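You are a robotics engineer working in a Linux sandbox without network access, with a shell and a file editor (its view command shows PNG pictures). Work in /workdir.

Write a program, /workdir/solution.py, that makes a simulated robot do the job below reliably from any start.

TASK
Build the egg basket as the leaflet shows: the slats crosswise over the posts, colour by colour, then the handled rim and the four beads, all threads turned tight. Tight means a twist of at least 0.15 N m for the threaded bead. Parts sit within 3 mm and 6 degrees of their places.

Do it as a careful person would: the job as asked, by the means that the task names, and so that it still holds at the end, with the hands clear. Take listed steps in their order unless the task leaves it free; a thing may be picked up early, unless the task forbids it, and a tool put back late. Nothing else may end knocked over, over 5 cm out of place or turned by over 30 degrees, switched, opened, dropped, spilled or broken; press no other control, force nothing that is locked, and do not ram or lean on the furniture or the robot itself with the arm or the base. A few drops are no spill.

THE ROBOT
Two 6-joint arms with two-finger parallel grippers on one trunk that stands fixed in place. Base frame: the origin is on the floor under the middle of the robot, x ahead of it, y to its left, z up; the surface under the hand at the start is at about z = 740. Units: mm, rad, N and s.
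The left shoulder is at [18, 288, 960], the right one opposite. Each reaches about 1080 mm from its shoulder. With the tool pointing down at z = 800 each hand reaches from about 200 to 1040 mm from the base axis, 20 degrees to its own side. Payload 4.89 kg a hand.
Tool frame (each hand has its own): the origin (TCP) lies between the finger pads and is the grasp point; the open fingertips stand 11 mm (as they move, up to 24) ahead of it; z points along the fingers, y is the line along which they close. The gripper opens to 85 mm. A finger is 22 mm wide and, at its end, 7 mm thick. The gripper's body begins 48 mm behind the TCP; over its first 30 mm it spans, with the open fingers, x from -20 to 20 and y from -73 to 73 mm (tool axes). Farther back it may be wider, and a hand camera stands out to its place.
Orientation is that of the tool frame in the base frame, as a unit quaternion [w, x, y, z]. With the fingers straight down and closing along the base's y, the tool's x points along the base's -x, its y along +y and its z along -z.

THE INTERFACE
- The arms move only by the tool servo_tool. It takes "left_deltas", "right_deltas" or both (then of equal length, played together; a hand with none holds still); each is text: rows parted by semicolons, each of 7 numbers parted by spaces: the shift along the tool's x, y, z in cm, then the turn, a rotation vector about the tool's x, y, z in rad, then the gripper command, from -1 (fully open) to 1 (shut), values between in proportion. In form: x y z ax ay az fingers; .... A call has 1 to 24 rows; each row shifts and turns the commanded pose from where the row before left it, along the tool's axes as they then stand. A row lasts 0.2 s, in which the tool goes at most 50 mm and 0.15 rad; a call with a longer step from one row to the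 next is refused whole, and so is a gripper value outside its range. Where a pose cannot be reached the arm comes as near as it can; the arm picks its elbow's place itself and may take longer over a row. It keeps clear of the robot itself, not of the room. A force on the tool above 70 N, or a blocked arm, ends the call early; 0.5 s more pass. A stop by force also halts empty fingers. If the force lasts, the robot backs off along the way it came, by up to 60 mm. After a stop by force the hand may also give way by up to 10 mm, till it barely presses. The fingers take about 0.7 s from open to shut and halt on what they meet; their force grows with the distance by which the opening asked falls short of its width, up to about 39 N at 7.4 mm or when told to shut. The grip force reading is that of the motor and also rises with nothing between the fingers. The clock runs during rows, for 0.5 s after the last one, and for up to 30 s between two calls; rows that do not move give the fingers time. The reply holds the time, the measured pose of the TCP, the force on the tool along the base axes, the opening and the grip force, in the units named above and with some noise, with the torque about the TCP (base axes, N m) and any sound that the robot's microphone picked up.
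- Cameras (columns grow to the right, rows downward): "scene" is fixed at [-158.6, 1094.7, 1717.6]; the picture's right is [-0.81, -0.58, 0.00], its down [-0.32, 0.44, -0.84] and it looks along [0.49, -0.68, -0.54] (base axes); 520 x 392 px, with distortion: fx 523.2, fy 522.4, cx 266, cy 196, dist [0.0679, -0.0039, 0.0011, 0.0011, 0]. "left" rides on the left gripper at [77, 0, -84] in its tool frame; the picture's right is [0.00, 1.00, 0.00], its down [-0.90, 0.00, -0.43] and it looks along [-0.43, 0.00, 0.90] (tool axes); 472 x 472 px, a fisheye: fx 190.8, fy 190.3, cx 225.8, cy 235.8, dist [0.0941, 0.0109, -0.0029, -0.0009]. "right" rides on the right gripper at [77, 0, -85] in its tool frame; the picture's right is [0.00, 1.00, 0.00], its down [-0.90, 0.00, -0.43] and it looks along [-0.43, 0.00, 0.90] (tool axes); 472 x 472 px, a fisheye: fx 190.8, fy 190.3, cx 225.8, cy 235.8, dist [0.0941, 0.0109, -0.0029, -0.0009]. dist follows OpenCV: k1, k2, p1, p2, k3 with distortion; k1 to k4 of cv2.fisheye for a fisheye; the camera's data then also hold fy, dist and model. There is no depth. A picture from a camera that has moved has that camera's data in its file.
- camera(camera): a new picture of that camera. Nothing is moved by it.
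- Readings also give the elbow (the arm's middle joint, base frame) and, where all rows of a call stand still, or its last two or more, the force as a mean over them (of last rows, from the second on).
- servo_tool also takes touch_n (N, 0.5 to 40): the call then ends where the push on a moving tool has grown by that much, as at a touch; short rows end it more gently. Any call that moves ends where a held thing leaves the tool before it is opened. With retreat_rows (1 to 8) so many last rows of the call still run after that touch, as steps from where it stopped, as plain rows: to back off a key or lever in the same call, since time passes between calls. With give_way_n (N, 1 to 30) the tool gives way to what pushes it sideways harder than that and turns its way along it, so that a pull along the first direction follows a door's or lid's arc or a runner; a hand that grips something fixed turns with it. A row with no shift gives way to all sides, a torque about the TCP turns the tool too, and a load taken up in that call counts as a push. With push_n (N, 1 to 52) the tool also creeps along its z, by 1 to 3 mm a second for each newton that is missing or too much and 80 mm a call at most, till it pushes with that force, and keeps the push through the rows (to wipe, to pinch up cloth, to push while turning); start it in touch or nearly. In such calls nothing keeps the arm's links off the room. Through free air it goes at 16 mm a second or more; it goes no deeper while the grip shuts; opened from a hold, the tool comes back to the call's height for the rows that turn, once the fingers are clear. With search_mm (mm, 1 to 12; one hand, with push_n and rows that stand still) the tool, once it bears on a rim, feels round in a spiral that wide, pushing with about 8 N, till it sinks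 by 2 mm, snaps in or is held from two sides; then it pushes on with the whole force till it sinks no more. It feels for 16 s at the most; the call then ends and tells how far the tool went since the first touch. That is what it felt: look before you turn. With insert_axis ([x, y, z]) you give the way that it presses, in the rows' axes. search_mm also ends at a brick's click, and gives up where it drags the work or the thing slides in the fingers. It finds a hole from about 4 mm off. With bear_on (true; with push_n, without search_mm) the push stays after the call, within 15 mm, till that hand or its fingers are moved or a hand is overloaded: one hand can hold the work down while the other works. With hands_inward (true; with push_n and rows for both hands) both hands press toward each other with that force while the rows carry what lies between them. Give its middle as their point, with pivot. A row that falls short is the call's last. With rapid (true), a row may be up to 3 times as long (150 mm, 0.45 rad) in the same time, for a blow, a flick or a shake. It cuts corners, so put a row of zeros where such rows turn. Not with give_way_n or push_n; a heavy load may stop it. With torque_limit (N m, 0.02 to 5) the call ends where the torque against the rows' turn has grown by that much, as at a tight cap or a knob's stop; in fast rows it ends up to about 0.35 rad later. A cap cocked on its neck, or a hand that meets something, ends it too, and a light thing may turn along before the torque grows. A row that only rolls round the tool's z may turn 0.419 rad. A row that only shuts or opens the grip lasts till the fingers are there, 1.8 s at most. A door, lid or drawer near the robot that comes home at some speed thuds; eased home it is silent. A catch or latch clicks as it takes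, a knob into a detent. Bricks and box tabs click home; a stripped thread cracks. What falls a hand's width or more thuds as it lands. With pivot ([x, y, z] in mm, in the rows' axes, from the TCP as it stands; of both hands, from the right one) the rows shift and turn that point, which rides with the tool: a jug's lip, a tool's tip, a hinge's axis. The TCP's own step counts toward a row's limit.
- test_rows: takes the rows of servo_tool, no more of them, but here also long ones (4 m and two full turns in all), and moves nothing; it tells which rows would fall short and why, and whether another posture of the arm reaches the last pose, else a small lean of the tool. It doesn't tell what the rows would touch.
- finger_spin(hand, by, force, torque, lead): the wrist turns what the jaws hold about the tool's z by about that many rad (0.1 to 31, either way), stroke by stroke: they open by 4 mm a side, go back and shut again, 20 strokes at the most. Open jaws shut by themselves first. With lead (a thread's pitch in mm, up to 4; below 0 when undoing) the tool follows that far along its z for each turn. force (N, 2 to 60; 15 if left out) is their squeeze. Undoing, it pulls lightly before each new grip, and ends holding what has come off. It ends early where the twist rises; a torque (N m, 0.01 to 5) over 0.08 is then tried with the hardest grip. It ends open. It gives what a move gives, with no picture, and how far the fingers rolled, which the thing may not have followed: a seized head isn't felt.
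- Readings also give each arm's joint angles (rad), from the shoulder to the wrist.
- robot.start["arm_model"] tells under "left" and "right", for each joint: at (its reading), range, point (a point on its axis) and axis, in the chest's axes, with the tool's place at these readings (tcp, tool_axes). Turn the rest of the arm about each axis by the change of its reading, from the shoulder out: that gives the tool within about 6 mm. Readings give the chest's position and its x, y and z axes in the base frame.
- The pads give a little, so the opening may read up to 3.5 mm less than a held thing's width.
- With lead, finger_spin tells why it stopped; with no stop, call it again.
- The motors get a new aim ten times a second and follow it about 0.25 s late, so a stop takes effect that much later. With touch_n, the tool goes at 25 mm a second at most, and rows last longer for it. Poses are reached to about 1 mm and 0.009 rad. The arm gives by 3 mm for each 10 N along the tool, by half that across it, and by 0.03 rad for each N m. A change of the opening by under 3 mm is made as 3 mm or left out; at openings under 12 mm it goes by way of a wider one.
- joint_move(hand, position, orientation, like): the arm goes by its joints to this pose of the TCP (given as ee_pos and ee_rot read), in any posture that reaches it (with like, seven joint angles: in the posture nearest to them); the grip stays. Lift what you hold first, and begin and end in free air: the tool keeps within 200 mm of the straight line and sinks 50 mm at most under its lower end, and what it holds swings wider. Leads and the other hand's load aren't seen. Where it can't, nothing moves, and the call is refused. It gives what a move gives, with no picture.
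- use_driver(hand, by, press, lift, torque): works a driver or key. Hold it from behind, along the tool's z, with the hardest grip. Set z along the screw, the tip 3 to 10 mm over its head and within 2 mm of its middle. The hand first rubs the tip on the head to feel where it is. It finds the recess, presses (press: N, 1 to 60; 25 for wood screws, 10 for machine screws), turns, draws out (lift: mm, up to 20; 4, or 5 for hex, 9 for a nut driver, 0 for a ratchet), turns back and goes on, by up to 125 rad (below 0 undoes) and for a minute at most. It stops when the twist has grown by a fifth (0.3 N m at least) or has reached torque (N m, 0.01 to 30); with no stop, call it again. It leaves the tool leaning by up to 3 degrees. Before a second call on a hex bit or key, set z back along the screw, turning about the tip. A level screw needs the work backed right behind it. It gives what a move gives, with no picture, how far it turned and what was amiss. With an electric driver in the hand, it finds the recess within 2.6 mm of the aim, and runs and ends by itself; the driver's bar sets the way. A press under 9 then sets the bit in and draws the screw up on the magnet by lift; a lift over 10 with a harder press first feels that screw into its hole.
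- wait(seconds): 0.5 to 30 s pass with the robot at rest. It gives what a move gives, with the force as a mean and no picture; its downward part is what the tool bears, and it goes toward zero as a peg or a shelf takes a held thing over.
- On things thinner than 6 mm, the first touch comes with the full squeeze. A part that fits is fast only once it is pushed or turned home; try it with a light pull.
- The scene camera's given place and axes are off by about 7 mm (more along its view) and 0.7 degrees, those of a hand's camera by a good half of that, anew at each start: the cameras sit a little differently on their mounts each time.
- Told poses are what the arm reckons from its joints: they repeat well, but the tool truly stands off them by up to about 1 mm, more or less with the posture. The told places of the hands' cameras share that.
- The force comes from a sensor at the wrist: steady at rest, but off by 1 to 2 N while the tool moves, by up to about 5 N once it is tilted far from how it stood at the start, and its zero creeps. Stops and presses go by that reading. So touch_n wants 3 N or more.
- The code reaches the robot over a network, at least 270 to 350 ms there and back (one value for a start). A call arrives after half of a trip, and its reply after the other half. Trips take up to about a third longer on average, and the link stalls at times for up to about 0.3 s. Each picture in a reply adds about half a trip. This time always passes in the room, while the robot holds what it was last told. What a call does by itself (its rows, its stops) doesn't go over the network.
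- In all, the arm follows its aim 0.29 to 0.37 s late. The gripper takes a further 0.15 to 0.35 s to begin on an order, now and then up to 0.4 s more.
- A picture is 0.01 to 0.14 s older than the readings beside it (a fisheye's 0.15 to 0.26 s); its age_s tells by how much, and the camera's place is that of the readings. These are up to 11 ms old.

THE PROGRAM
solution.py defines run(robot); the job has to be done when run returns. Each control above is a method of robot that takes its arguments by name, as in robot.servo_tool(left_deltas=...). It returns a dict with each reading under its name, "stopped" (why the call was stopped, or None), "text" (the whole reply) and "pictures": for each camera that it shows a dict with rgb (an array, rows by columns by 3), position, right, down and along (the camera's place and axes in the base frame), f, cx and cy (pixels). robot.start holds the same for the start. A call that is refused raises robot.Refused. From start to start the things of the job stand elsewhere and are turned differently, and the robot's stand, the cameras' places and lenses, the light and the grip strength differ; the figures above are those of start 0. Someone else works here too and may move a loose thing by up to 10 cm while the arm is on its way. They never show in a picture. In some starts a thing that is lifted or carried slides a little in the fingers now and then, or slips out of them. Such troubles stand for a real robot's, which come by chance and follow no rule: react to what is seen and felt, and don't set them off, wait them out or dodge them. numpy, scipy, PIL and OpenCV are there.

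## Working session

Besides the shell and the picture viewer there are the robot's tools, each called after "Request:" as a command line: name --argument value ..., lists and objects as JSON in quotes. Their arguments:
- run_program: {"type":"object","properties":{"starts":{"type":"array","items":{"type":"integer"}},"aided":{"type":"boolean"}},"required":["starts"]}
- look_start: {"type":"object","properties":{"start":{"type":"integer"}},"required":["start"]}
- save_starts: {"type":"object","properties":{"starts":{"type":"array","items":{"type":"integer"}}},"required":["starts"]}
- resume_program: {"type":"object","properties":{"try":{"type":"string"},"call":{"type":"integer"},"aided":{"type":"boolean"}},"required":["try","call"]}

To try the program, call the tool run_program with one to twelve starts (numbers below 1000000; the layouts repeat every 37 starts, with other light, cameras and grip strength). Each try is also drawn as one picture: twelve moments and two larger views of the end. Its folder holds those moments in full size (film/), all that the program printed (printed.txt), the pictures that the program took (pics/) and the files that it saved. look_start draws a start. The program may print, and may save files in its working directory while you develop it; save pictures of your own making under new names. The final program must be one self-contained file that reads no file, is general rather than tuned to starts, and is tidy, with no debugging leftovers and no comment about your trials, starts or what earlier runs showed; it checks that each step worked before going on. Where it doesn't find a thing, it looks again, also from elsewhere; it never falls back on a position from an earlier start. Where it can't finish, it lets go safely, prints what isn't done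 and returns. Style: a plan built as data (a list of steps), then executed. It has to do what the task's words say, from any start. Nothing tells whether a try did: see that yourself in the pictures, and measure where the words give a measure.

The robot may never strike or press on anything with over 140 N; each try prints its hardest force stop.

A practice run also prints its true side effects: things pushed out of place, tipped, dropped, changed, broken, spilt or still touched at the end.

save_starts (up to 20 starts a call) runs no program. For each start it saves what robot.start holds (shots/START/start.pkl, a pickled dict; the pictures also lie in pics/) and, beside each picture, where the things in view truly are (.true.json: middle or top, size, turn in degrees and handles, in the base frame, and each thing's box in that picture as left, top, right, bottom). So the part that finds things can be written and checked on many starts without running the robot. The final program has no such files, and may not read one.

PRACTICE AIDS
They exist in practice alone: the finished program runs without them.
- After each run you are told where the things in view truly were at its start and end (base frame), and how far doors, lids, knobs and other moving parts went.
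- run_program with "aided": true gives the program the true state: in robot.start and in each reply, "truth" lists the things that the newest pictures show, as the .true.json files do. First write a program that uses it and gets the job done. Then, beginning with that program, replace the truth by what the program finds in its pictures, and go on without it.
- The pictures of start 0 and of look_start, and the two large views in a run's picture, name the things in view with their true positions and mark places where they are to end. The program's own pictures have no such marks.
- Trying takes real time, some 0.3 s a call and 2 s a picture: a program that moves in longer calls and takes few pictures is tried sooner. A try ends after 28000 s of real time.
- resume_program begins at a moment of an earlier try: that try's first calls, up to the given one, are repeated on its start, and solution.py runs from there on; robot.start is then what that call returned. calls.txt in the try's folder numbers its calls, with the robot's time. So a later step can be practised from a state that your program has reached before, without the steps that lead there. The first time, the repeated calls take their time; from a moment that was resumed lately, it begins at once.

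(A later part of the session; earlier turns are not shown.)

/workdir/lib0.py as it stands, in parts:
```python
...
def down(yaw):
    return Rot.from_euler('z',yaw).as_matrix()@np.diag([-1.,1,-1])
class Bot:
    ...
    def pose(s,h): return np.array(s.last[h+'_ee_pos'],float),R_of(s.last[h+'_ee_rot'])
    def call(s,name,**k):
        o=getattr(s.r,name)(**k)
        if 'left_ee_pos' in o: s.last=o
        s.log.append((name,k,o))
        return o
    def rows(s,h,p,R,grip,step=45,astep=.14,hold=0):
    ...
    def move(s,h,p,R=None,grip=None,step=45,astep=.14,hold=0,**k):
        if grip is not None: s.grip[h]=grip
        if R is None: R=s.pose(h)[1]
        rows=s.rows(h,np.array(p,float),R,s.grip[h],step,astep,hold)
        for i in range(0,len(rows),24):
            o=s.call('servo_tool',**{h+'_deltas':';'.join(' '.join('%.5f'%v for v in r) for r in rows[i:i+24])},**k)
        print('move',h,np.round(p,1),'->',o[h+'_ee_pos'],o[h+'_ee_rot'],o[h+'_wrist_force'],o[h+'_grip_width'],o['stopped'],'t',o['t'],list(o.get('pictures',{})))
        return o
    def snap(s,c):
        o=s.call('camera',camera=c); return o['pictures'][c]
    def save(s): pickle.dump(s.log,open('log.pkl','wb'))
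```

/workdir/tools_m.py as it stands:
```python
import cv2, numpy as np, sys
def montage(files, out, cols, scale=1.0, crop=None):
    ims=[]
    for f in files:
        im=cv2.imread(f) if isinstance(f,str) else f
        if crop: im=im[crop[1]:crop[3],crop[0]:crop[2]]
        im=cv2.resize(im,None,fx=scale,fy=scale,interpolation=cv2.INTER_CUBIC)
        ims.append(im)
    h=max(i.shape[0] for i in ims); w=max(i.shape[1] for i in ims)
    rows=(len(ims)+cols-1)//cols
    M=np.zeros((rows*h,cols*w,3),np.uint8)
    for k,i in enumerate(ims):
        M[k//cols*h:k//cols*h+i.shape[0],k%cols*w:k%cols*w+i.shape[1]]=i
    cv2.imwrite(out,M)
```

Request:
run_program --starts '[0]' --aided true

```text
start 0: the program ran to its end; ended at 35 s after 25 calls; force stops 0; side effects: none; picture: runs/002_start0/film.png
truly, at the start (base frame, mm): basket floor board middle [625.0, -1.0, 771.0], turned 25.0 degrees; basket slat middle [624.0, 125.0, 746.0], turned -175.0 degrees; basket slat middle [603.0, -286.0, 746.0], turned 74.0 degrees; basket slat middle [597.0, -130.0, 746.0], turned -9.0 degrees; basket slat middle [694.0, 292.0, 746.0], turned -24.0 degrees; basket slat middle [670.0, 189.0, 746.0], turned -15.0 degrees; basket slat middle [713.0, -194.0, 746.0], turned 6.0 degrees; handled basket rim middle [864.0, 213.0, 789.0], turned -89.0 degrees; threaded bead middle [807.0, -12.0, 752.0], turned 145.0 degrees; threaded bead middle [882.0, -43.0, 752.0], turned -159.0 degrees; threaded bead middle [871.0, -180.0, 752.0], turned -101.0 degrees; threaded bead middle [765.0, -97.0, 752.0], turned 109.0 degrees
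truly, at the end (base frame, mm): basket floor board middle [625.0, -1.0, 771.0], turned 25.0 degrees; basket slat middle [624.0, 125.0, 746.0], turned -175.0 degrees; basket slat middle [603.0, -286.0, 746.0], turned 74.0 degrees; basket slat middle [597.0, -130.0, 746.0], turned -9.0 degrees; basket slat middle [694.0, 292.0, 746.0], turned -24.0 degrees; basket slat middle [670.0, 189.0, 746.0], turned -15.0 degrees; basket slat middle [713.0, -194.0, 746.0], turned 6.0 degrees; handled basket rim middle [864.0, 213.0, 789.0], turned -89.0 degrees; threaded bead middle [807.0, -12.0, 752.0], turned 145.0 degrees; threaded bead middle [882.0, -43.0, 752.0], turned -159.0 degrees; threaded bead middle [871.0, -180.0, 752.0], turned -101.0 degrees; threaded bead middle [765.0, -97.0, 752.0], turned 109.0 degrees
move left [ 750    0 1000] -> [749.6, -0.5, 1000.2] [0.245, 0.001, 0.969, 0.001] [-0.4, 0.0, 1.7] 85.3 None t 2.0 []
t: 2.0
left_ee_pos: [749.6, -0.5, 1000.2]
left_ee_rot: [0.245, 0.001, 0.969, 0.001]
left_wrist_force: [-0.4, 0.0, 1.7]
left_torque: [-0.05, 0.08, -0.01]
left_grip_width: 85.3
left_gripper_force: 0.0
left_joint angles: [0.442, 0.609, 0.0, 1.325, 2.388, 1.777, 0.393]
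left_elbow: [277.1, 310.0, 1309.0]
right_ee_pos: [607.2, -352.4, 986.4]
right_ee_rot: [0.001, 0.0, 1.0, -0.001]
right_wrist_force: [-0.4, 0.1, 0.0]
right_torque: [-0.02, -0.06, 0.0]
right_grip_width: 85.3
right_gripper_force: 0.0
right_joint angles: [-0.122, 0.171, 0.0, 1.792, 1.965, 1.573, -0.122]
right_elbow: [133.0, -422.1, 1379.0]
left joints allow a turn about the tool's z of: [3.316, -2.618]
chest position: [0.1, 0.1, 960.0]
chest axes: [[1.0, -0.0001, 0.0], [0.0001, 1.0, 0.0], [0.0, 0.0, 1.0]]
taken dict_keys(['stopped', 'text', 'taken', 'truth', 'pictures'])
move left [850   0 930] -> [850.4, 1.2, 930.7] [0.457, 0.0, 0.889, 0.0] [0.1, 0.3, 3.7] 85.3 None t 4.3 []
move left [ 850 -130  930] -> [849.8, -130.5, 929.6] [0.458, -0.001, 0.889, 0.0] [-0.1, 0.1, 3.4] 85.3 None t 6.3 []
move left [650   0 950] -> [650.2, -0.2, 950.5] [0.005, 0.001, 1.0, -0.003] [-0.4, 0.1, -0.1] 85.3 None t 9.1 []
move left [650   0 850] -> [650.0, 0.5, 849.0] [-0.003, 0.001, 1.0, -0.001] [-1.0, 0.0, -0.1] 85.3 None t 11.1 []
move left [625   0 830] -> [624.3, 0.2, 830.1] [-0.001, -0.219, 0.976, 0.003] [-0.4, -0.3, 0.4] 85.3 None t 13.3 []
move left [807 -12 850] -> [806.9, -12.0, 850.4] [-0.002, -0.002, 1.0, -0.001] [-0.2, -0.1, -0.6] 85.3 None t 15.7 []
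move left [807 -12 790] -> [807.2, -11.6, 789.7] [0.004, 0.003, 1.0, 0.002] [-0.7, 0.1, -0.1] 85.3 None t 17.4 []
move left [807 -12 900] -> [807.3, -12.2, 900.1] [0.001, 0.002, 1.0, -0.002] [-0.4, 0.3, -0.3] 85.3 None t 19.4 []
move left [864 213 900] -> [863.3, 212.1, 900.8] [-0.002, -0.002, 1.0, 0.002] [-0.9, 0.4, -0.3] 85.3 None t 22.4 []
move left [864 213 870] -> [864.3, 214.6, 869.4] [0.002, 0.708, -0.707, -0.001] [-0.7, 0.4, -0.2] 85.3 None t 27.1 []
move left [670 189 870] -> [669.9, 188.8, 869.1] [0.005, 0.131, 0.991, 0.001] [-0.1, -0.3, -0.3] 85.3 None t 31.3 []
move left [670 189 790] -> [669.6, 188.6, 790.0] [-0.003, 0.129, 0.992, 0.001] [-1.2, -0.1, 0.1] 85.3 None t 32.7 []
move left [670 189 900] -> [669.7, 189.8, 900.2] [0.001, 0.13, 0.992, 0.0] [-0.7, 0.3, -0.5] 85.3 None t 34.6 []
```

```bash
cd /workdir; ls runs/002_start0 runs/002_start0/pics; cat runs/002_start0/calls.txt | cut -c1-200 | head; python3 -c "
from tools_m import *
import glob
fs=sorted(glob.glob('runs/002_start0/pics/*left.png')); print(fs)
ims=[cv2.rotate(cv2.imread(f),cv2.ROTATE_180) for f in fs[-11:-8]]
montage(ims[1:3],'tmp/a.png',2,2.2)
"
```

```text
runs/002_start0:
calls.txt
film
film.png
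log.pkl
pics
printed.txt
solution.py

runs/002_start0/pics:
000_left.json
000_left.png
000_right.json
000_right.png
000_scene.json
000_scene.png
002_left.json
002_left.png
004_left.json
004_left.png
007_left.json
007_left.png
009_left.json
009_left.png
011_left.json
011_left.png
014_left.json
014_left.png
016_left.json
016_left.png
019_left.json
019_left.png
022_left.json
022_left.png
025_left.json
025_left.png
029_left.json
029_left.png
1 2.0 s servo_tool
2 2.4 s camera
3 4.3 s servo_tool
4 4.7 s camera
5 6.3 s servo_tool
6 6.7 s camera
7 9.1 s servo_tool
8 9.4 s camera
9 11.1 s servo_tool
10 11.4 s camera
['runs/002_start0/pics/000_left.png', 'runs/002_start0/pics/002_left.png', 'runs/002_start0/pics/004_left.png', 'runs/002_start0/pics/007_left.png', 'runs/002_start0/pics/009_left.png', 'runs/002_start0/pics/011_left.png', 'runs/002_start0/pics/014_left.png', 'runs/002_start0/pics/016_left.png', 'runs/002_start0/pics/019_left.png', 'runs/002_start0/pics/022_left.png', 'runs/002_start0/pics/025_left.png', 'runs/002_start0/pics/029_left.png']
```

View /workdir/tmp/a.png

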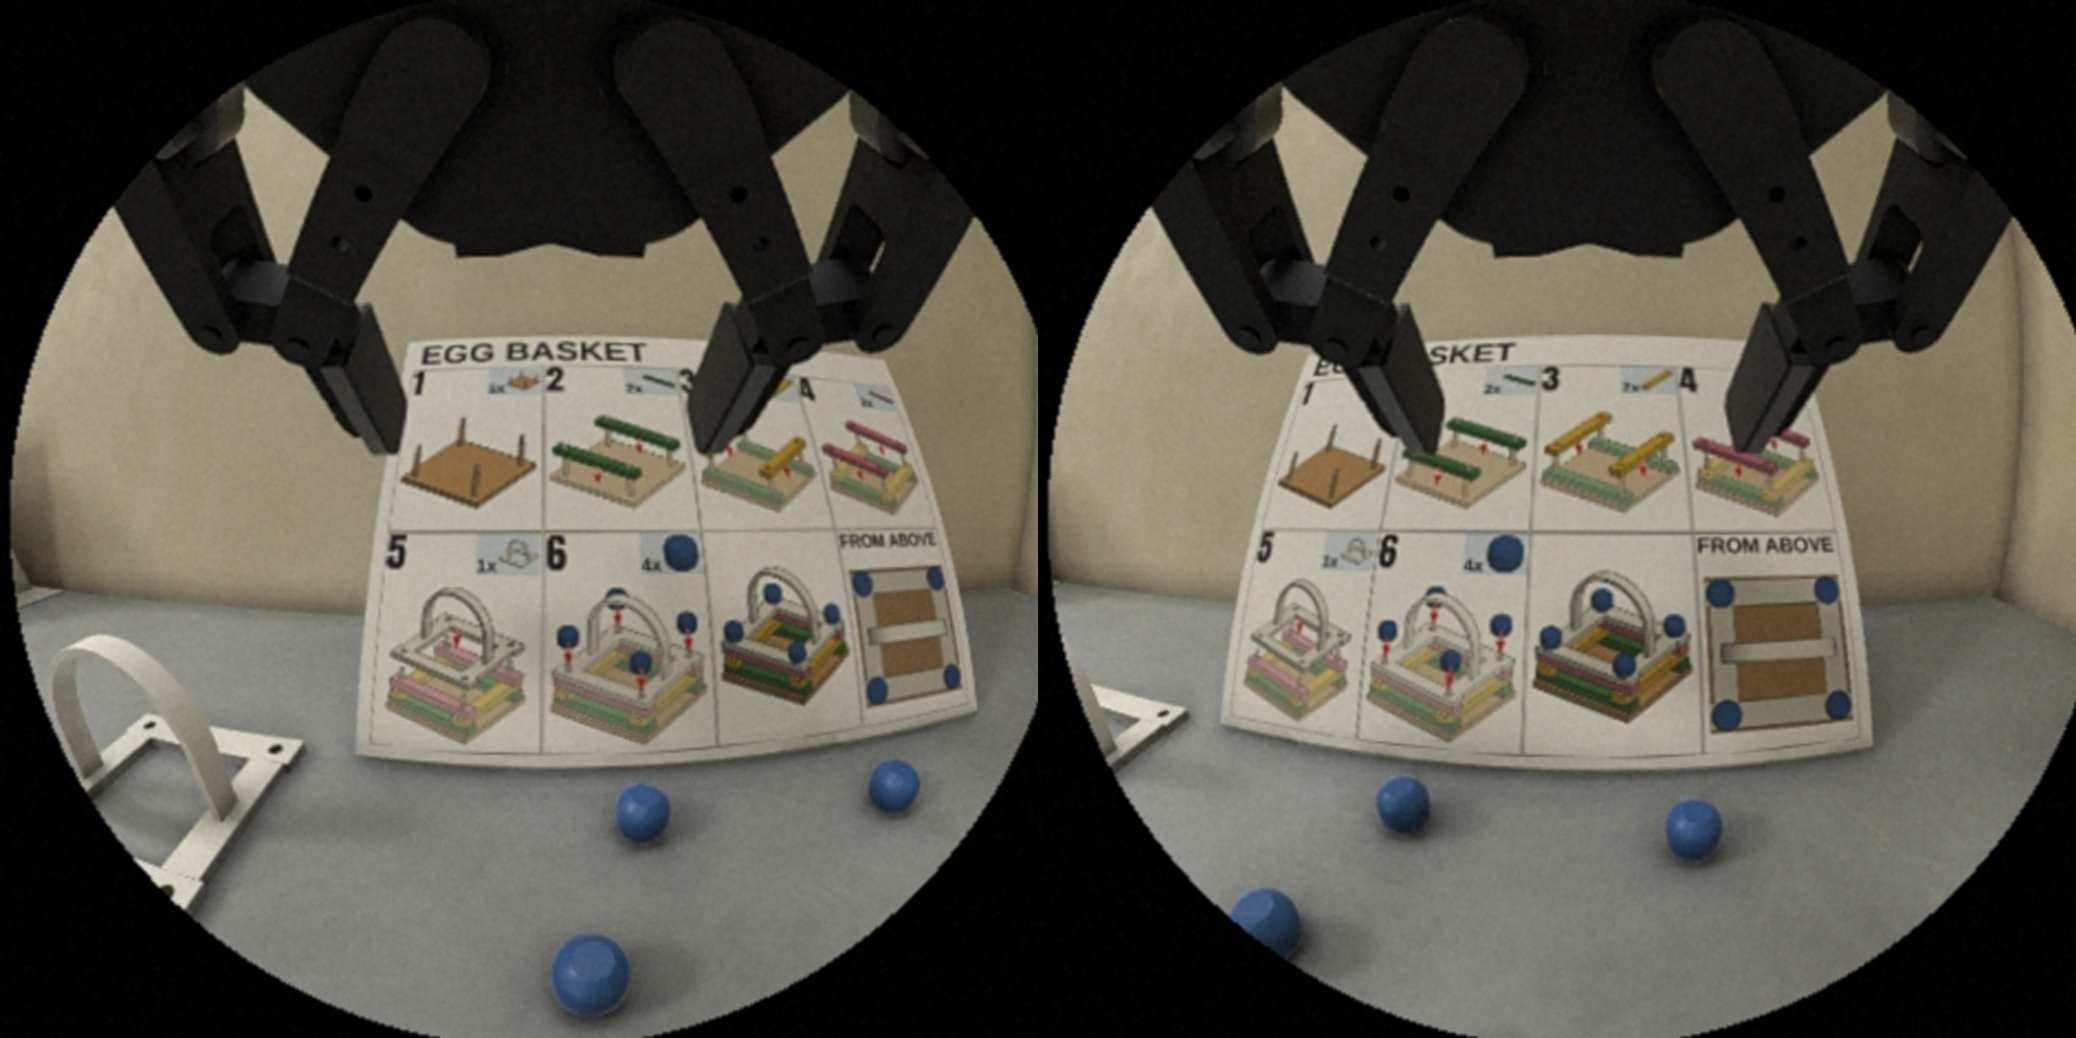

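```bash
cd /workdir; python3 -c "
from tools_m import *
P='runs/002_start0/pics/'
r=lambda n: cv2.rotate(cv2.imread(P+n+'_left.png'),cv2.ROTATE_180)
montage([r('004')],'tmp/a.png',1,5.5,crop=(160,235,450,350))
montage([r(n) for n in ['011','014','019','022','025','029']],'tmp/b.png',3,1.4)
"
```

```text
(no output)
```

View /workdir/tmp/a.png

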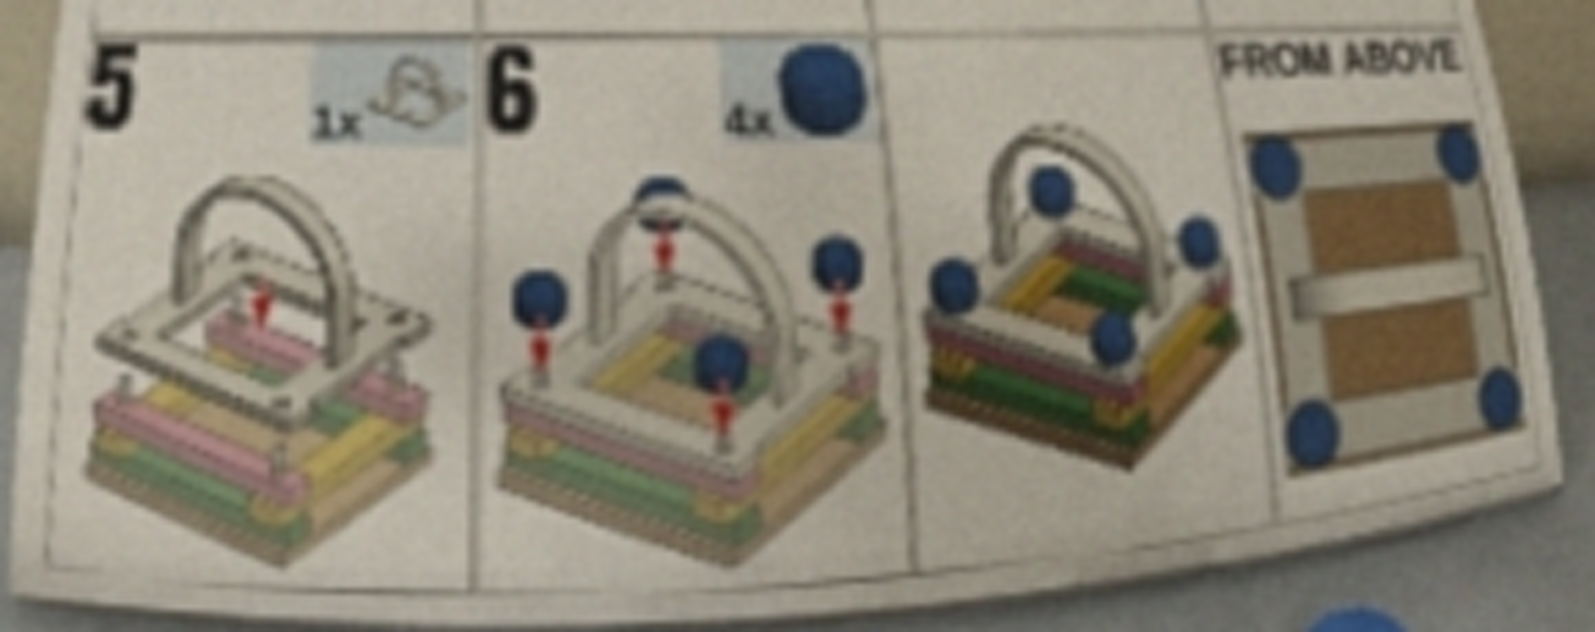

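View /workdir/tmp/b.png

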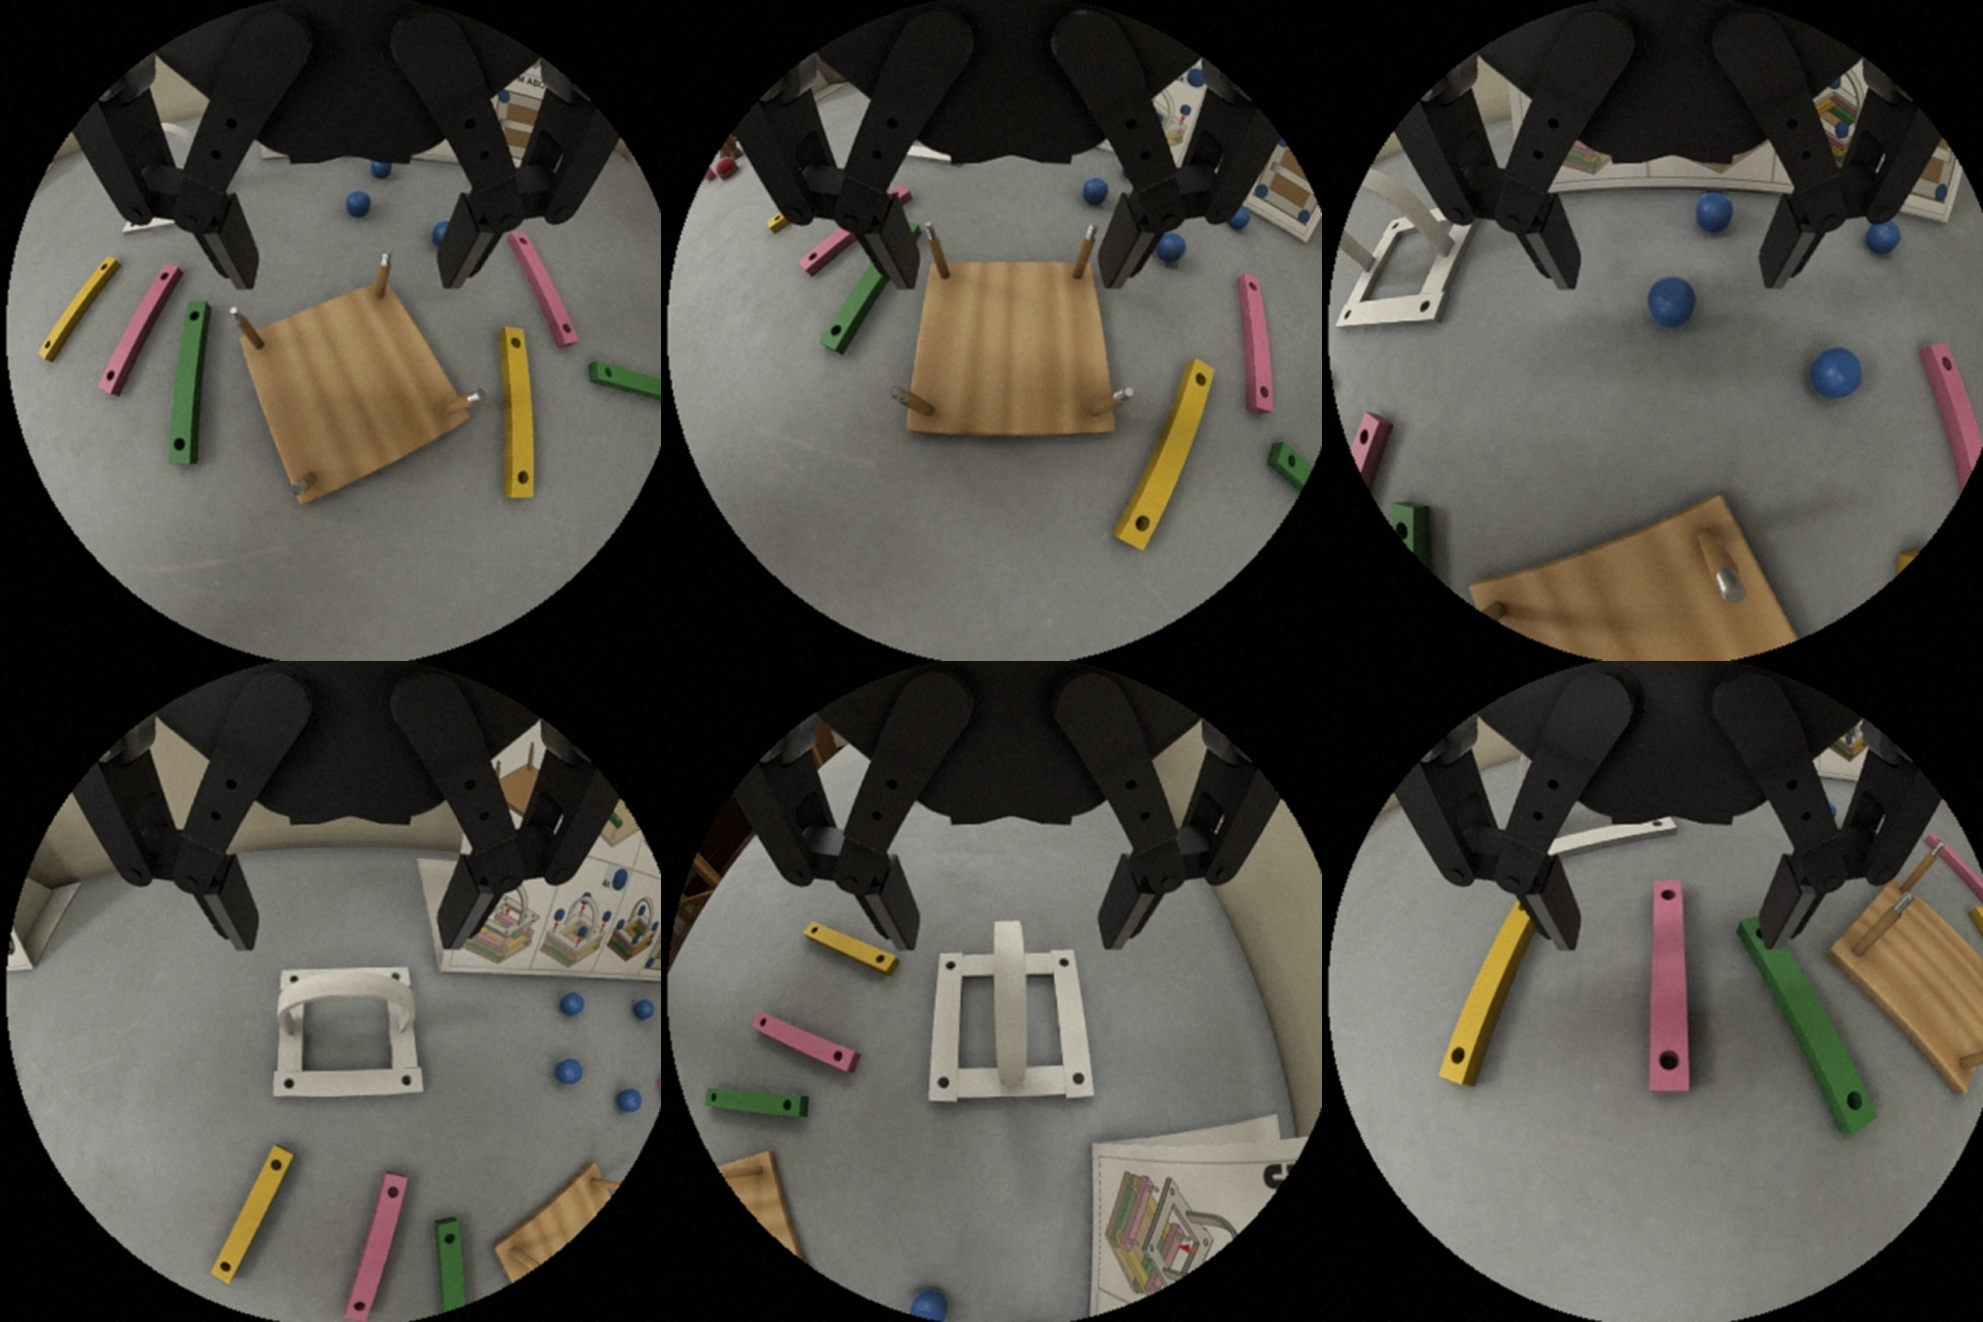

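```bash
cd /workdir
cat > cam0.py <<'E'
import numpy as np, cv2, pickle
from scipy.spatial.transform import Rotation as Rot
def pics(run):
    L=pickle.load(open(run+'/log.pkl','rb')); out=[]; last=None
    for n,k,o in L:
        if 'left_ee_pos' in o: last=o
        for c,p in o.get('pictures',{}).items():
            p=dict(p); p['name']=c; p['reading']=last; p['truth']=o.get('truth'); out.append(p)
    return out
class Cam:
    def __init__(s,p,corr=np.zeros(6)):
        R=np.array([p['right'],p['down'],p['along']],float).T
        u,_,v=np.linalg.svd(R); R=u@v
        s.R=R@Rot.from_rotvec(corr[3:6]).as_matrix(); s.t=np.array(p['position'],float)+R@corr[:3]
        s.p=p; s.k=p['dist']
    def proj(s,X):
        c=(np.asarray(X,float)-s.t)@s.R
        r=np.hypot(c[...,0],c[...,1])+1e-9; th=np.arctan2(r,c[...,2]); t2=th*th;k=s.k
        d=th*(1+t2*(k[0]+t2*(k[1]+t2*(k[2]+t2*k[3]))))/r
        return np.stack([s.p['f']*d*c[...,0]+s.p['cx'],s.p['fy']*d*c[...,1]+s.p['cy']],-1)
    def ray(s,uv):
        uv=np.asarray(uv,float)
        x=(uv[...,0]-s.p['cx'])/s.p['f']; y=(uv[...,1]-s.p['cy'])/s.p['fy']; d=np.hypot(x,y)+1e-12; th=d.copy();k=s.k
        for _ in range(12):
            t2=th*th; th=d/(1+t2*(k[0]+t2*(k[1]+t2*(k[2]+t2*k[3]))))
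        return np.stack([np.sin(th)*x/d,np.sin(th)*y/d,np.cos(th)],-1)@s.R.T
    def onz(s,uv,z):
        r=s.ray(uv); return s.t+r*((z-s.t[2])/r[...,2])[...,None]
    def plan(s,c,yaw,z,half,res):
        g=np.arange(-half,half+1e-6,res); a,b=np.meshgrid(g,-g)
        X=np.stack([c[0]+a*np.cos(yaw)-b*np.sin(yaw),c[1]+a*np.sin(yaw)+b*np.cos(yaw),0*a+z],-1)
        uv=s.proj(X).astype(np.float32)
        return cv2.remap(np.ascontiguousarray(s.p['rgb']),uv[...,0],uv[...,1],cv2.INTER_CUBIC)
E
python3 -c "
from cam0 import *
from tools_m import *
P=pics('runs/002_start0'); print(len(P)); print(P[4]['truth'][:2])
a=P[6]['rgb'][...,::-1]; b=P[10]['rgb'][...,::-1]; c=P[5]['rgb'][...,::-1]; d=P[7]['rgb'][...,::-1]
def z(im,x,y,w=80): return cv2.resize(cv2.rotate(im,cv2.ROTATE_180)[y:y+w,x:x+w],(480,480),interpolation=cv2.INTER_CUBIC)
montage([z(a,250,365),z(b,360,115),z(b,205,245),z(c,280,150),z(c,155,250),z(d,205,120,80)],'tmp/a.png',3)
"
```

```text
11
[{'name': 'basket floor board', 'centre': [625.0, -1.0, 771.0], 'size': [132.0, 132.0, 63.0], 'yaw': 25.0, 'tilt': 0, 'foot_top_z': [740.0, 803.0]}, {'name': 'basket slat', 'centre': [624.0, 125.0, 746.0], 'size': [132.0, 18.0, 12.0], 'yaw': -175.0, 'tilt': 0, 'foot_top_z': [740.0, 752.0]}]
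```

View /workdir/tmp/a.png

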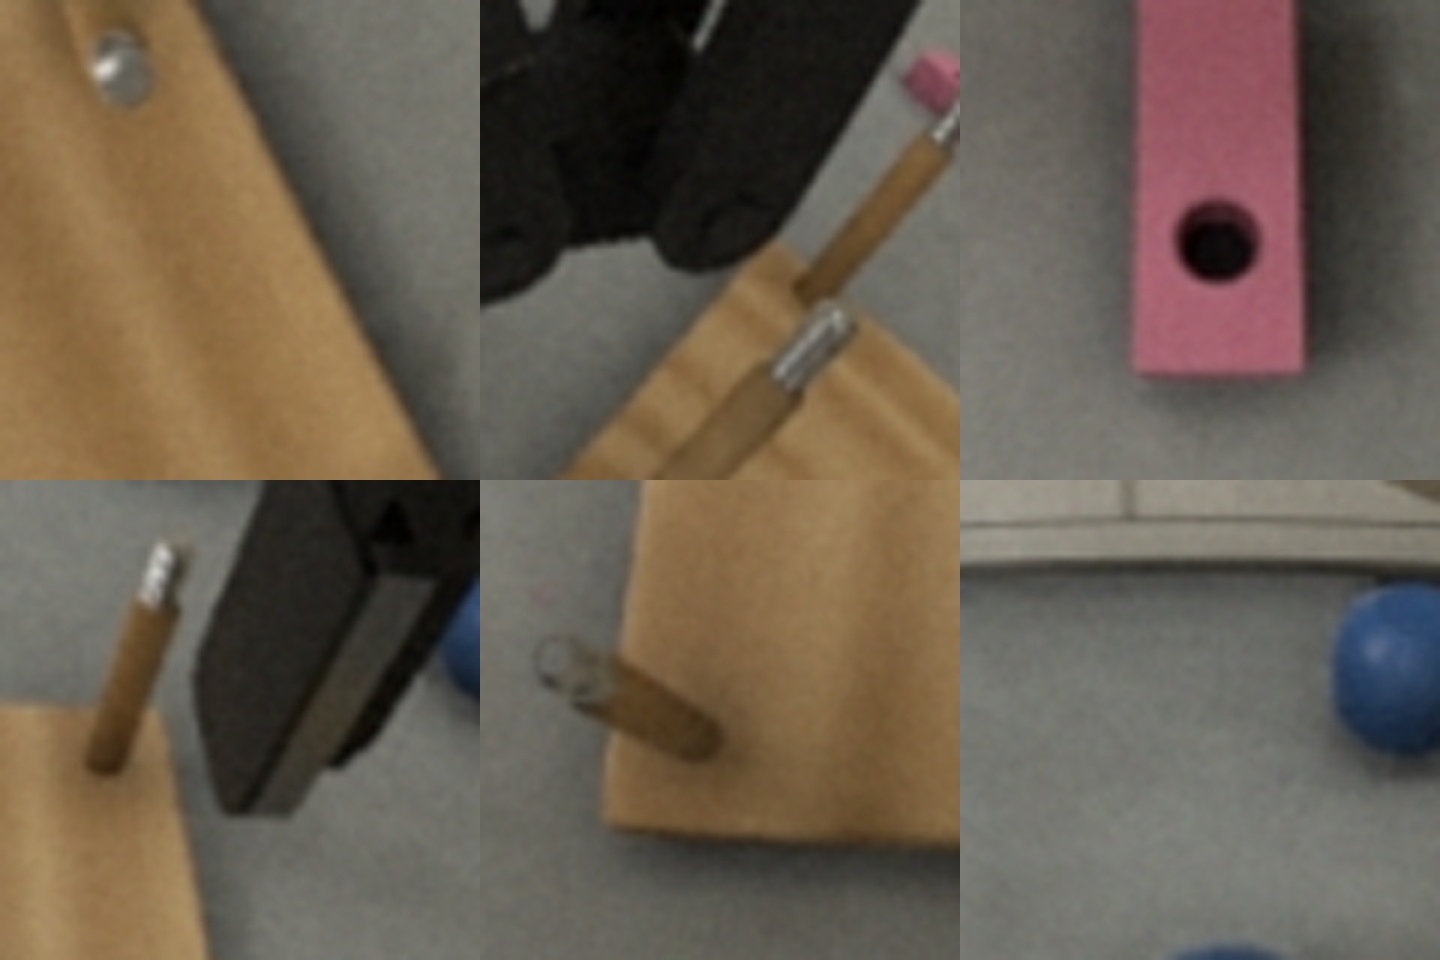

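```bash
cd /workdir; cat > meas0.py <<'E'
from cam0 import *
from scipy.optimize import least_squares
from scipy.ndimage import map_coordinates, gaussian_filter1d
def Rz(a): return Rot.from_euler('z',a).as_matrix()
def sample(img,uv):
    return cv2.remap(img,uv[...,0].astype(np.float32),uv[...,1].astype(np.float32),cv2.INTER_CUBIC)
def find(img,uv,n,w):
    s=np.arange(-w-1.5,w+1.51,.25); t=np.stack([-n[:,1],n[:,0]],1)
    pr=sum(sample(img,uv[:,None]+s[None,:,None]*n[:,None]+k*t[:,None]) for k in(-.7,0,.7))/3
    g=np.linalg.norm(gaussian_filter1d(pr,2.0,axis=1,order=1),axis=2)*4
    sc=g*np.exp(-.5*(s/w)**2); sc[:,:5]=0; sc[:,-5:]=0
    pk=np.zeros_like(g,bool); pk[:,1:-1]=(g[:,1:-1]>=g[:,:-2])&(g[:,1:-1]>g[:,2:]); sc*=pk
    i=np.clip(sc.argmax(1),1,len(s)-2); r=np.arange(len(uv))
    a,b,c=g[r,i-1],g[r,i],g[r,i+1]
    off=s[i]+.25*np.clip(.5*(a-c)/(a-2*b+c-1e-9),-1,1)
    dark=pr.max(2).min(1)
    return off,b*(sc.max(1)>0),dark
def line(a,b,n): 
    a,b=np.array(a,float),np.array(b,float); k=(np.arange(n)+.5)/n*.9+.05
    return a+k[:,None]*(b-a),np.tile((b-a)/np.linalg.norm(b-a),(n,1))
def circ(c,r,n=16):
    a=np.arange(n)*2*np.pi/n
    return np.array(c)+r*np.stack([np.cos(a),np.sin(a),0*a],1),np.stack([-np.sin(a),np.cos(a),0*a],1)
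def boxsil(hx,hy,z0,z1,eye,e0,n):
    out=[]
    C=[(hx,-hy),(hx,hy),(-hx,hy),(-hx,-hy)]
    for i in range(4):
        a,b=C[i],C[(i+1)%4]; out_=[e0[0]>hx,e0[1]>hy,e0[0]<-hx,e0[1]<-hy][i]
        z=z0 if out_ else z1
        out.append(line((*a,z),(*b,z),n[i%2]))
    return out
def cyl(c,r,z0,z1,eye,n):
    d=eye[:2]-np.array(c); d/=np.linalg.norm(d); p=np.array([-d[1],d[0]])
    return [line((*(c+s*r*p),z0),(*(c+s*r*p),z1),n) for s in(-1,1)]
P=pics('runs/002_start0')[3:]
for p in P: p['img']=p['rgb'].astype(np.float32)
objs=[('board',625,-1,25),('slat',624,125,5),('slat',597,-130,-9),('slat',670,189,-15),('slat',713,-194,6),('slat',694,292,-24),('rim',864,213,-89)]
D0=dict(bt=8,bh=66,px=52,py=52,pr=4,sr=3,hx=52,hr=4.5,sl=66,sw=9,rt=6,rx=52,ry=52,rr=4.5,tz=740)
names=list(D0)
def model(kind,D,eye,e0):
    if kind=='board':
        o=boxsil(D['bh'],D['bh'],0,D['bt'],eye,e0,(20,20))
        for sx in(-1,1):
            for sy in(-1,1):
                c=np.array([sx*D['px'],sy*D['py']])
                o+=cyl(c,D['pr'],12,46,eye,8)+cyl(c,D['sr'],53,61,eye,2)
    elif kind=='slat':
        o=boxsil(D['sl'],D['sw'],0,12,eye,e0,(3,16))+[circ((s*D['hx'],0,12),D['hr']) for s in(-1,1)]
    else:
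        o=[circ((a*D['rx'],b*D['ry'],D['rt']),D['rr']) for a in(-1,1) for b in (-1,1)]
    return np.vstack([a for a,b in o]),np.vstack([b for a,b in o])
x0=np.r_[np.zeros(6),[D0[k] for k in names],np.array([[o[1],o[2],np.radians(o[3])] for o in objs]).ravel()]
def unpack(x): return x[:6],dict(zip(names,x[6:6+len(names)])),x[6+len(names):].reshape(-1,3)
def world(x,k,cam,e0=None):
    c,D,O=unpack(x); R=Rz(O[k,2]); t=np.array([O[k,0],O[k,1],D['tz']]); eye=(cam.t-t)@R
    if e0 is None: e0=eye
    p,T=model(objs[k][0],D,eye,e0); return p@R.T+t,T@R.T,eye
x=x0.copy()
sig=np.r_[[4]*3,[.008]*3,[3]*len(names),[2,2,.03]*len(objs)]
for w in(7,5,3,2,1.5,1.5):
    obs=[]
    for i,p in enumerate(P):
        cam=Cam(p,x[:6])
        for k in range(len(objs)):
            X,T,e=world(x,k,cam)
            if np.linalg.norm(e)>330 or np.hypot(*e[:2])>1.2*e[2]+30: continue
            uv=cam.proj(X); t=cam.proj(X+.1*T)-uv; t/=np.linalg.norm(t,axis=1)[:,None]; n=np.stack([t[:,1],-t[:,0]],1)
            off,g,dark=find(p['img'],uv,n,w)
            m=cv2.dilate(cv2.morphologyEx((p['rgb'].max(2)<50).astype(np.uint8),cv2.MORPH_OPEN,np.ones((15,15))),np.ones((15,15)))
            ok=(g>5)&(np.hypot(*(uv-236).T)<222)&(sample(m.astype(np.float32),uv[:,None])[:,0]<.5)
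            obs.append((i,k,e,ok,n[ok],(uv+off[:,None]*n)[ok]))
    def res(x):
        cams=[Cam(p,x[:6]) for p in P]
        return np.concatenate([((cams[i].proj(world(x,k,cams[i],e)[0][ok])-q)*n).sum(1)/(.15*w) for i,k,e,ok,n,q in obs]+[(x-x0)/sig])
    r=least_squares(res,x,loss='cauchy',x_scale=sig,max_nfev=15); x=r.x
    print(w,len(r.fun),np.median(abs(r.fun))*.15*w,np.round(x[:6],4))
c,D,O=unpack(x); print({k:round(float(v),2) for k,v in D.items()}); print(np.round(O*[1,1,57.296],2))
cams=[Cam(p,x[:6]) for p in P]
for i,k,e,ok,n,q in obs:
    rr=((cams[i].proj(world(x,k,cams[i],e)[0][ok])-q)*n).sum(1)
    if len(rr): print(i,k,len(rr),round(np.median(abs(rr)),2),end=' | ')
for p in P:
    r=p['reading']; q=r['left_ee_rot']; R=Rot.from_quat([q[1],q[2],q[3],q[0]]).as_matrix(); c=Cam(p)
    print(np.round((c.t-r['left_ee_pos'])@R,2),np.round(Rot.from_matrix(R.T@c.R).as_rotvec(),4),p['age_s'])
E
time python3 meas0.py
```

```text
7 2144 0.42508715346028314 [ 1.5574  1.2936 -0.8868 -0.0036  0.0045  0.006 ]
5 2147 0.20807522844957546 [ 1.8749  1.0252  0.067  -0.0026  0.0031  0.0062]
3 2142 0.18915709197474095 [ 1.8499  1.4136 -0.8427 -0.0028  0.003   0.006 ]
2 2139 0.17748925738859833 [ 1.8277  1.9193 -1.9186 -0.0028  0.0031  0.006 ]
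1.5 2133 0.1680685147254604 [ 1.7955e+00  2.6209e+00 -3.3579e+00 -2.7000e-03  3.2000e-03  6.0000e-03]
1.5 2130 0.16840599799888395 [ 1.7688e+00  2.7318e+00 -3.5503e+00 -2.7000e-03  3.3000e-03  6.0000e-03]
{'bt': 9.03, 'bh': 65.15, 'px': 52.18, 'py': 51.93, 'pr': 3.78, 'sr': 2.77, 'hx': 52.03, 'hr': 4.38, 'sl': 65.88, 'sw': 8.81, 'rt': 8.35, 'rx': 51.9, 'ry': 52.02, 'rr': 4.11, 'tz': 743.26}
[[ 623.92   -1.49   24.45]
 [ 622.98  123.96    4.84]
 [ 596.4  -130.77   -8.81]
 [ 669.1   188.48  -14.95]
 [ 712.39 -194.71    5.97]
 [ 693.31  291.38  -24.19]
 [ 863.39  212.36  -88.59]]
0 0 157 0.31 | 0 1 70 0.14 | 0 2 70 0.13 | 1 0 155 0.16 | 1 1 70 0.15 | 1 2 70 0.16 | 1 3 70 0.14 | 1 4 62 0.16 | 2 0 151 0.23 | 2 1 38 0.15 | 2 2 70 0.18 | 2 4 70 0.12 | 3 0 85 0.28 | 3 1 36 0.16 | 3 2 24 0.3 | 3 3 41 0.12 | 3 4 46 0.14 | 3 6 64 0.08 | 4 0 47 1.05 | 4 1 3 0.24 | 4 4 27 0.19 | 5 1 31 0.16 | 5 3 48 0.11 | 5 5 70 0.22 | 5 6 64 0.19 | 6 1 70 0.14 | 6 3 70 0.17 | 6 5 70 0.12 | 6 6 64 0.21 | 7 1 49 0.22 | 7 3 70 0.17 | 7 5 56 0.12 | [ 77.06  -0.76 -84.07] [-0.3468 -0.3425  1.5427] 0.176
[ 77.41  -0.82 -84.34] [-0.3488 -0.3484  1.5419] 0.163
[ 77.2   -0.29 -84.35] [-0.3492 -0.3477  1.5424] 0.156
[ 77.34  -0.56 -84.49] [-0.3509 -0.3507  1.5409] 0.17
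[ 77.22  -0.73 -84.52] [-0.3467 -0.3478  1.5403] 0.173
[ 77.34  -0.85 -84.5 ] [-0.3472 -0.348   1.5429] 0.163
[ 77.82   0.57 -84.69] [-0.3501 -0.3469  1.5416] 0.163
[ 77.09  -0.6  -84.42] [-0.3472 -0.3511  1.5422] 0.183
real	0m17.519s
user	0m25.376s
sys	0m0.116s
```

```bash
cd /workdir
cat lib0.py > solution.py; cat >> solution.py <<'E'
def run(robot):
    b=Bot(robot)
    def show(tag,p,R):
        q,Q=b.pose('left'); print(tag,np.round(q-p,2),np.round(Rot.from_matrix(Q@R.T).as_rotvec()*1000,1),b.last['left_wrist_force'],b.last['t'])
    def raw(rows,**k): return b.call('servo_tool',left_deltas=';'.join(' '.join('%.5f'%v for v in r) for r in rows),**k)
    for p,y in(([650,0,900],0.3),([800,100,850],1.2)):
        p=np.array(p,float); R=down(y)
        b.move('left',p,R)
        show('moved',p,R)
        for i in range(4):
            b.call('wait',seconds=.5); show('wait',p,R)
        for i in range(3):
            raw([[0]*6+[-1]]); show('zero',p,R)
        for i in range(6):
            raw([[.03,0,0,0,0,0,-1]]); show('step .3',p,R)
        for i in range(6):
            raw(b.rows('left',p,R,-1,hold=2)); show('correct',p,R)
            b.call('wait',seconds=.5); show('   wait',p,R)
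        for i in range(4):
            raw([[0,0,.5,0,0,0,-1]]*1+[[0]*6+[-1]]*2); show('down5',p,R)
        raw([[0,0,-2,0,0,0,-1]]*1+[[0]*6+[-1]]*2); show('up20',p,R)
        raw([[0,0,2,0,0,0,-1]]*1+[[0]*6+[-1]]*2,touch_n=5); show('down20 touch',p,R)
    for g in(-.5,0,.3,.5,.7,1,-1):
        o=raw([[0]*6+[g]]); print(g,o['left_grip_width'],o['left_gripper_force'],o['t'])
    b.move('left',[760,100,900],down(0),grip=1)
    b.move('left',[760,100,775],down(0),hold=2)
    o=b.move('left',[760,100,750],down(0),touch_n=4); print(o['text'])
    o=b.call('wait',seconds=.5); print(o['left_ee_pos'],o['left_wrist_force'])
    b.snap('left')
    o=raw([[0]*6+[1]]); print(o['left_ee_pos'],o['left_wrist_force'])
    b.move('left',[760,100,800],down(0))
    b.move('left',[760,100,775],down(0),hold=2,grip=.58)
    o=b.move('left',[760,100,750],down(0),touch_n=4)
    o=b.call('wait',seconds=.5); print(o['left_ee_pos'],o['left_wrist_force'])
    b.move('left',[760,100,900],down(0))
    b.move('right',[760,-150,900],down(0))
    b.move('left',[760,100,900],down(1.57))
    b.snap('right'); b.snap('left');b.snap('scene')
    b.save()
E
```

```text
(no output)
```

Request:
run_program --starts '[0]' --aided true

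```text
start 0: the program ran to its end; ended at 126 s after 87 calls; force stops 0; side effects: none; picture: runs/003_start0/film.png
truly, at the start (base frame, mm): basket floor board middle [625.0, -1.0, 771.0], turned 25.0 degrees; basket slat middle [624.0, 125.0, 746.0], turned -175.0 degrees; basket slat middle [603.0, -286.0, 746.0], turned 74.0 degrees; basket slat middle [597.0, -130.0, 746.0], turned -9.0 degrees; basket slat middle [694.0, 292.0, 746.0], turned -24.0 degrees; basket slat middle [670.0, 189.0, 746.0], turned -15.0 degrees; basket slat middle [713.0, -194.0, 746.0], turned 6.0 degrees; handled basket rim middle [864.0, 213.0, 789.0], turned -89.0 degrees; threaded bead middle [807.0, -12.0, 752.0], turned 145.0 degrees; threaded bead middle [882.0, -43.0, 752.0], turned -159.0 degrees; threaded bead middle [871.0, -180.0, 752.0], turned -101.0 degrees; threaded bead middle [765.0, -97.0, 752.0], turned 109.0 degrees
truly, at the end (base frame, mm): basket floor board middle [625.0, -1.0, 771.0], turned 25.0 degrees; basket slat middle [624.0, 125.0, 746.0], turned -175.0 degrees; basket slat middle [603.0, -286.0, 746.0], turned 74.0 degrees; basket slat middle [597.0, -130.0, 746.0], turned -9.0 degrees; basket slat middle [694.0, 292.0, 746.0], turned -24.0 degrees; basket slat middle [670.0, 189.0, 746.0], turned -15.0 degrees; basket slat middle [713.0, -194.0, 746.0], turned 6.0 degrees; handled basket rim middle [864.0, 213.0, 789.0], turned -89.0 degrees; threaded bead middle [807.0, -12.0, 752.0], turned 145.0 degrees; threaded bead middle [882.0, -43.0, 752.0], turned -159.0 degrees; threaded bead middle [871.0, -180.0, 752.0], turned -101.0 degrees; threaded bead middle [765.0, -97.0, 752.0], turned 109.0 degrees; basket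 leaflet middle [1017.0, -98.0, 873.0], turned -91.0 degrees
.5 0.2 91.0
0 42.4 0.0 92.5
0.3 30.5 0.0 94.1
0.5 21.3 0.0 95.6
0.7 12.4 0.1 97.1
1 0.0 29.1 98.7
-1 84.8 0.1 100.8
move left [760 100 900] -> [760.2, 99.6, 899.9] [0.001, 0.002, 1.0, 0.0] [-0.5, -0.2, 0.1] 0.0 None t 103.5 []
move left [760 100 775] -> [759.1, 99.7, 775.2] [-0.002, -0.003, 1.0, 0.001] [-0.6, -0.1, 0.6] 0.0 None t 105.5 []
move left [760 100 750] -> [760.2, 100.5, 764.1] [-0.001, -0.003, 1.0, 0.0] [-0.7, -0.1, 0.6] 0.0 stopped in row 1 (left hand): the force on the tool changed by as much as was asked; the commanded pose now lies on the row's line, as far along as the tool got t 107.2 []
t: 107.2
left_ee_pos: [760.2, 100.5, 764.1]
left_ee_rot: [-0.001, -0.003, 1.0, 0.0]
left_wrist_force: [-0.7, -0.1, 0.6]
left_torque: [0.01, -0.13, 0.01]
left_grip_width: 0.0
left_gripper_force: 31.8
left_joint angles: [0.253, 0.899, 0.0, 1.262, 2.157, 1.571, 0.258]
left_elbow: [380.0, 330.0, 1224.1]
right_ee_pos: [607.3, -352.4, 986.3]
right_ee_rot: [0.001, 0.0, 1.0, -0.001]
right_wrist_force: [-0.6, 0.7, -0.4]
right_torque: [-0.09, -0.1, 0.0]
right_grip_width: 85.3
right_gripper_force: 0.0
right_joint angles: [-0.122, 0.171, 0.0, 1.792, 1.965, 1.573, -0.122]
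right_elbow: [133.0, -422.1, 1379.0]
left joints allow a turn about the tool's z of: [3.316, -2.793]
chest position: [0.1, 0.1, 960.0]
chest axes: [[1.0, 0.0, 0.0], [0.0, 1.0, 0.0], [0.0, 0.0, 1.0]]
stopped in row 1 (left hand): the force on the tool changed by as much as was asked; the commanded pose now lies on the row's line, as far along as the tool got
[760.1, 100.5, 764.1] [-0.9, -0.1, 0.3]
[760.1, 100.5, 764.1] [-0.3, 0.1, 0.2]
move left [760 100 800] -> [759.7, 99.6, 799.9] [-0.001, 0.002, 1.0, 0.0] [-1.1, -0.6, -0.5] 0.0 None t 111.3 []
move left [760 100 775] -> [759.9, 99.4, 774.9] [-0.001, 0.002, 1.0, 0.0] [-0.9, -0.1, -0.4] 18.1 None t 112.8 []
move left [760 100 750] -> [759.8, 99.8, 764.4] [0.001, -0.003, 1.0, -0.003] [-0.4, 0.3, 0.7] 18.1 stopped in row 1 (left hand): the force on the tool changed by as much as was asked; the commanded pose now lies on the row's line, as far along as the tool got t 114.6 []
[759.7, 99.7, 764.4] [-1.0, 0.2, 0.6]
move left [760 100 900] -> [760.2, 99.8, 899.6] [-0.001, 0.002, 1.0, 0.0] [-0.9, -0.2, -0.6] 18.1 None t 117.7 []
move right [ 760 -150  900] -> [759.5, -151.2, 900.8] [0.001, 0.0, 1.0, 0.0] [-0.3, 0.0, -0.7] 85.3 None t 120.7 []
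move left [760 100 900] -> [760.4, 99.8, 900.0] [0.001, -0.706, 0.708, 0.004] [-0.5, 0.6, -0.4] 18.1 None t 124.0 []
```

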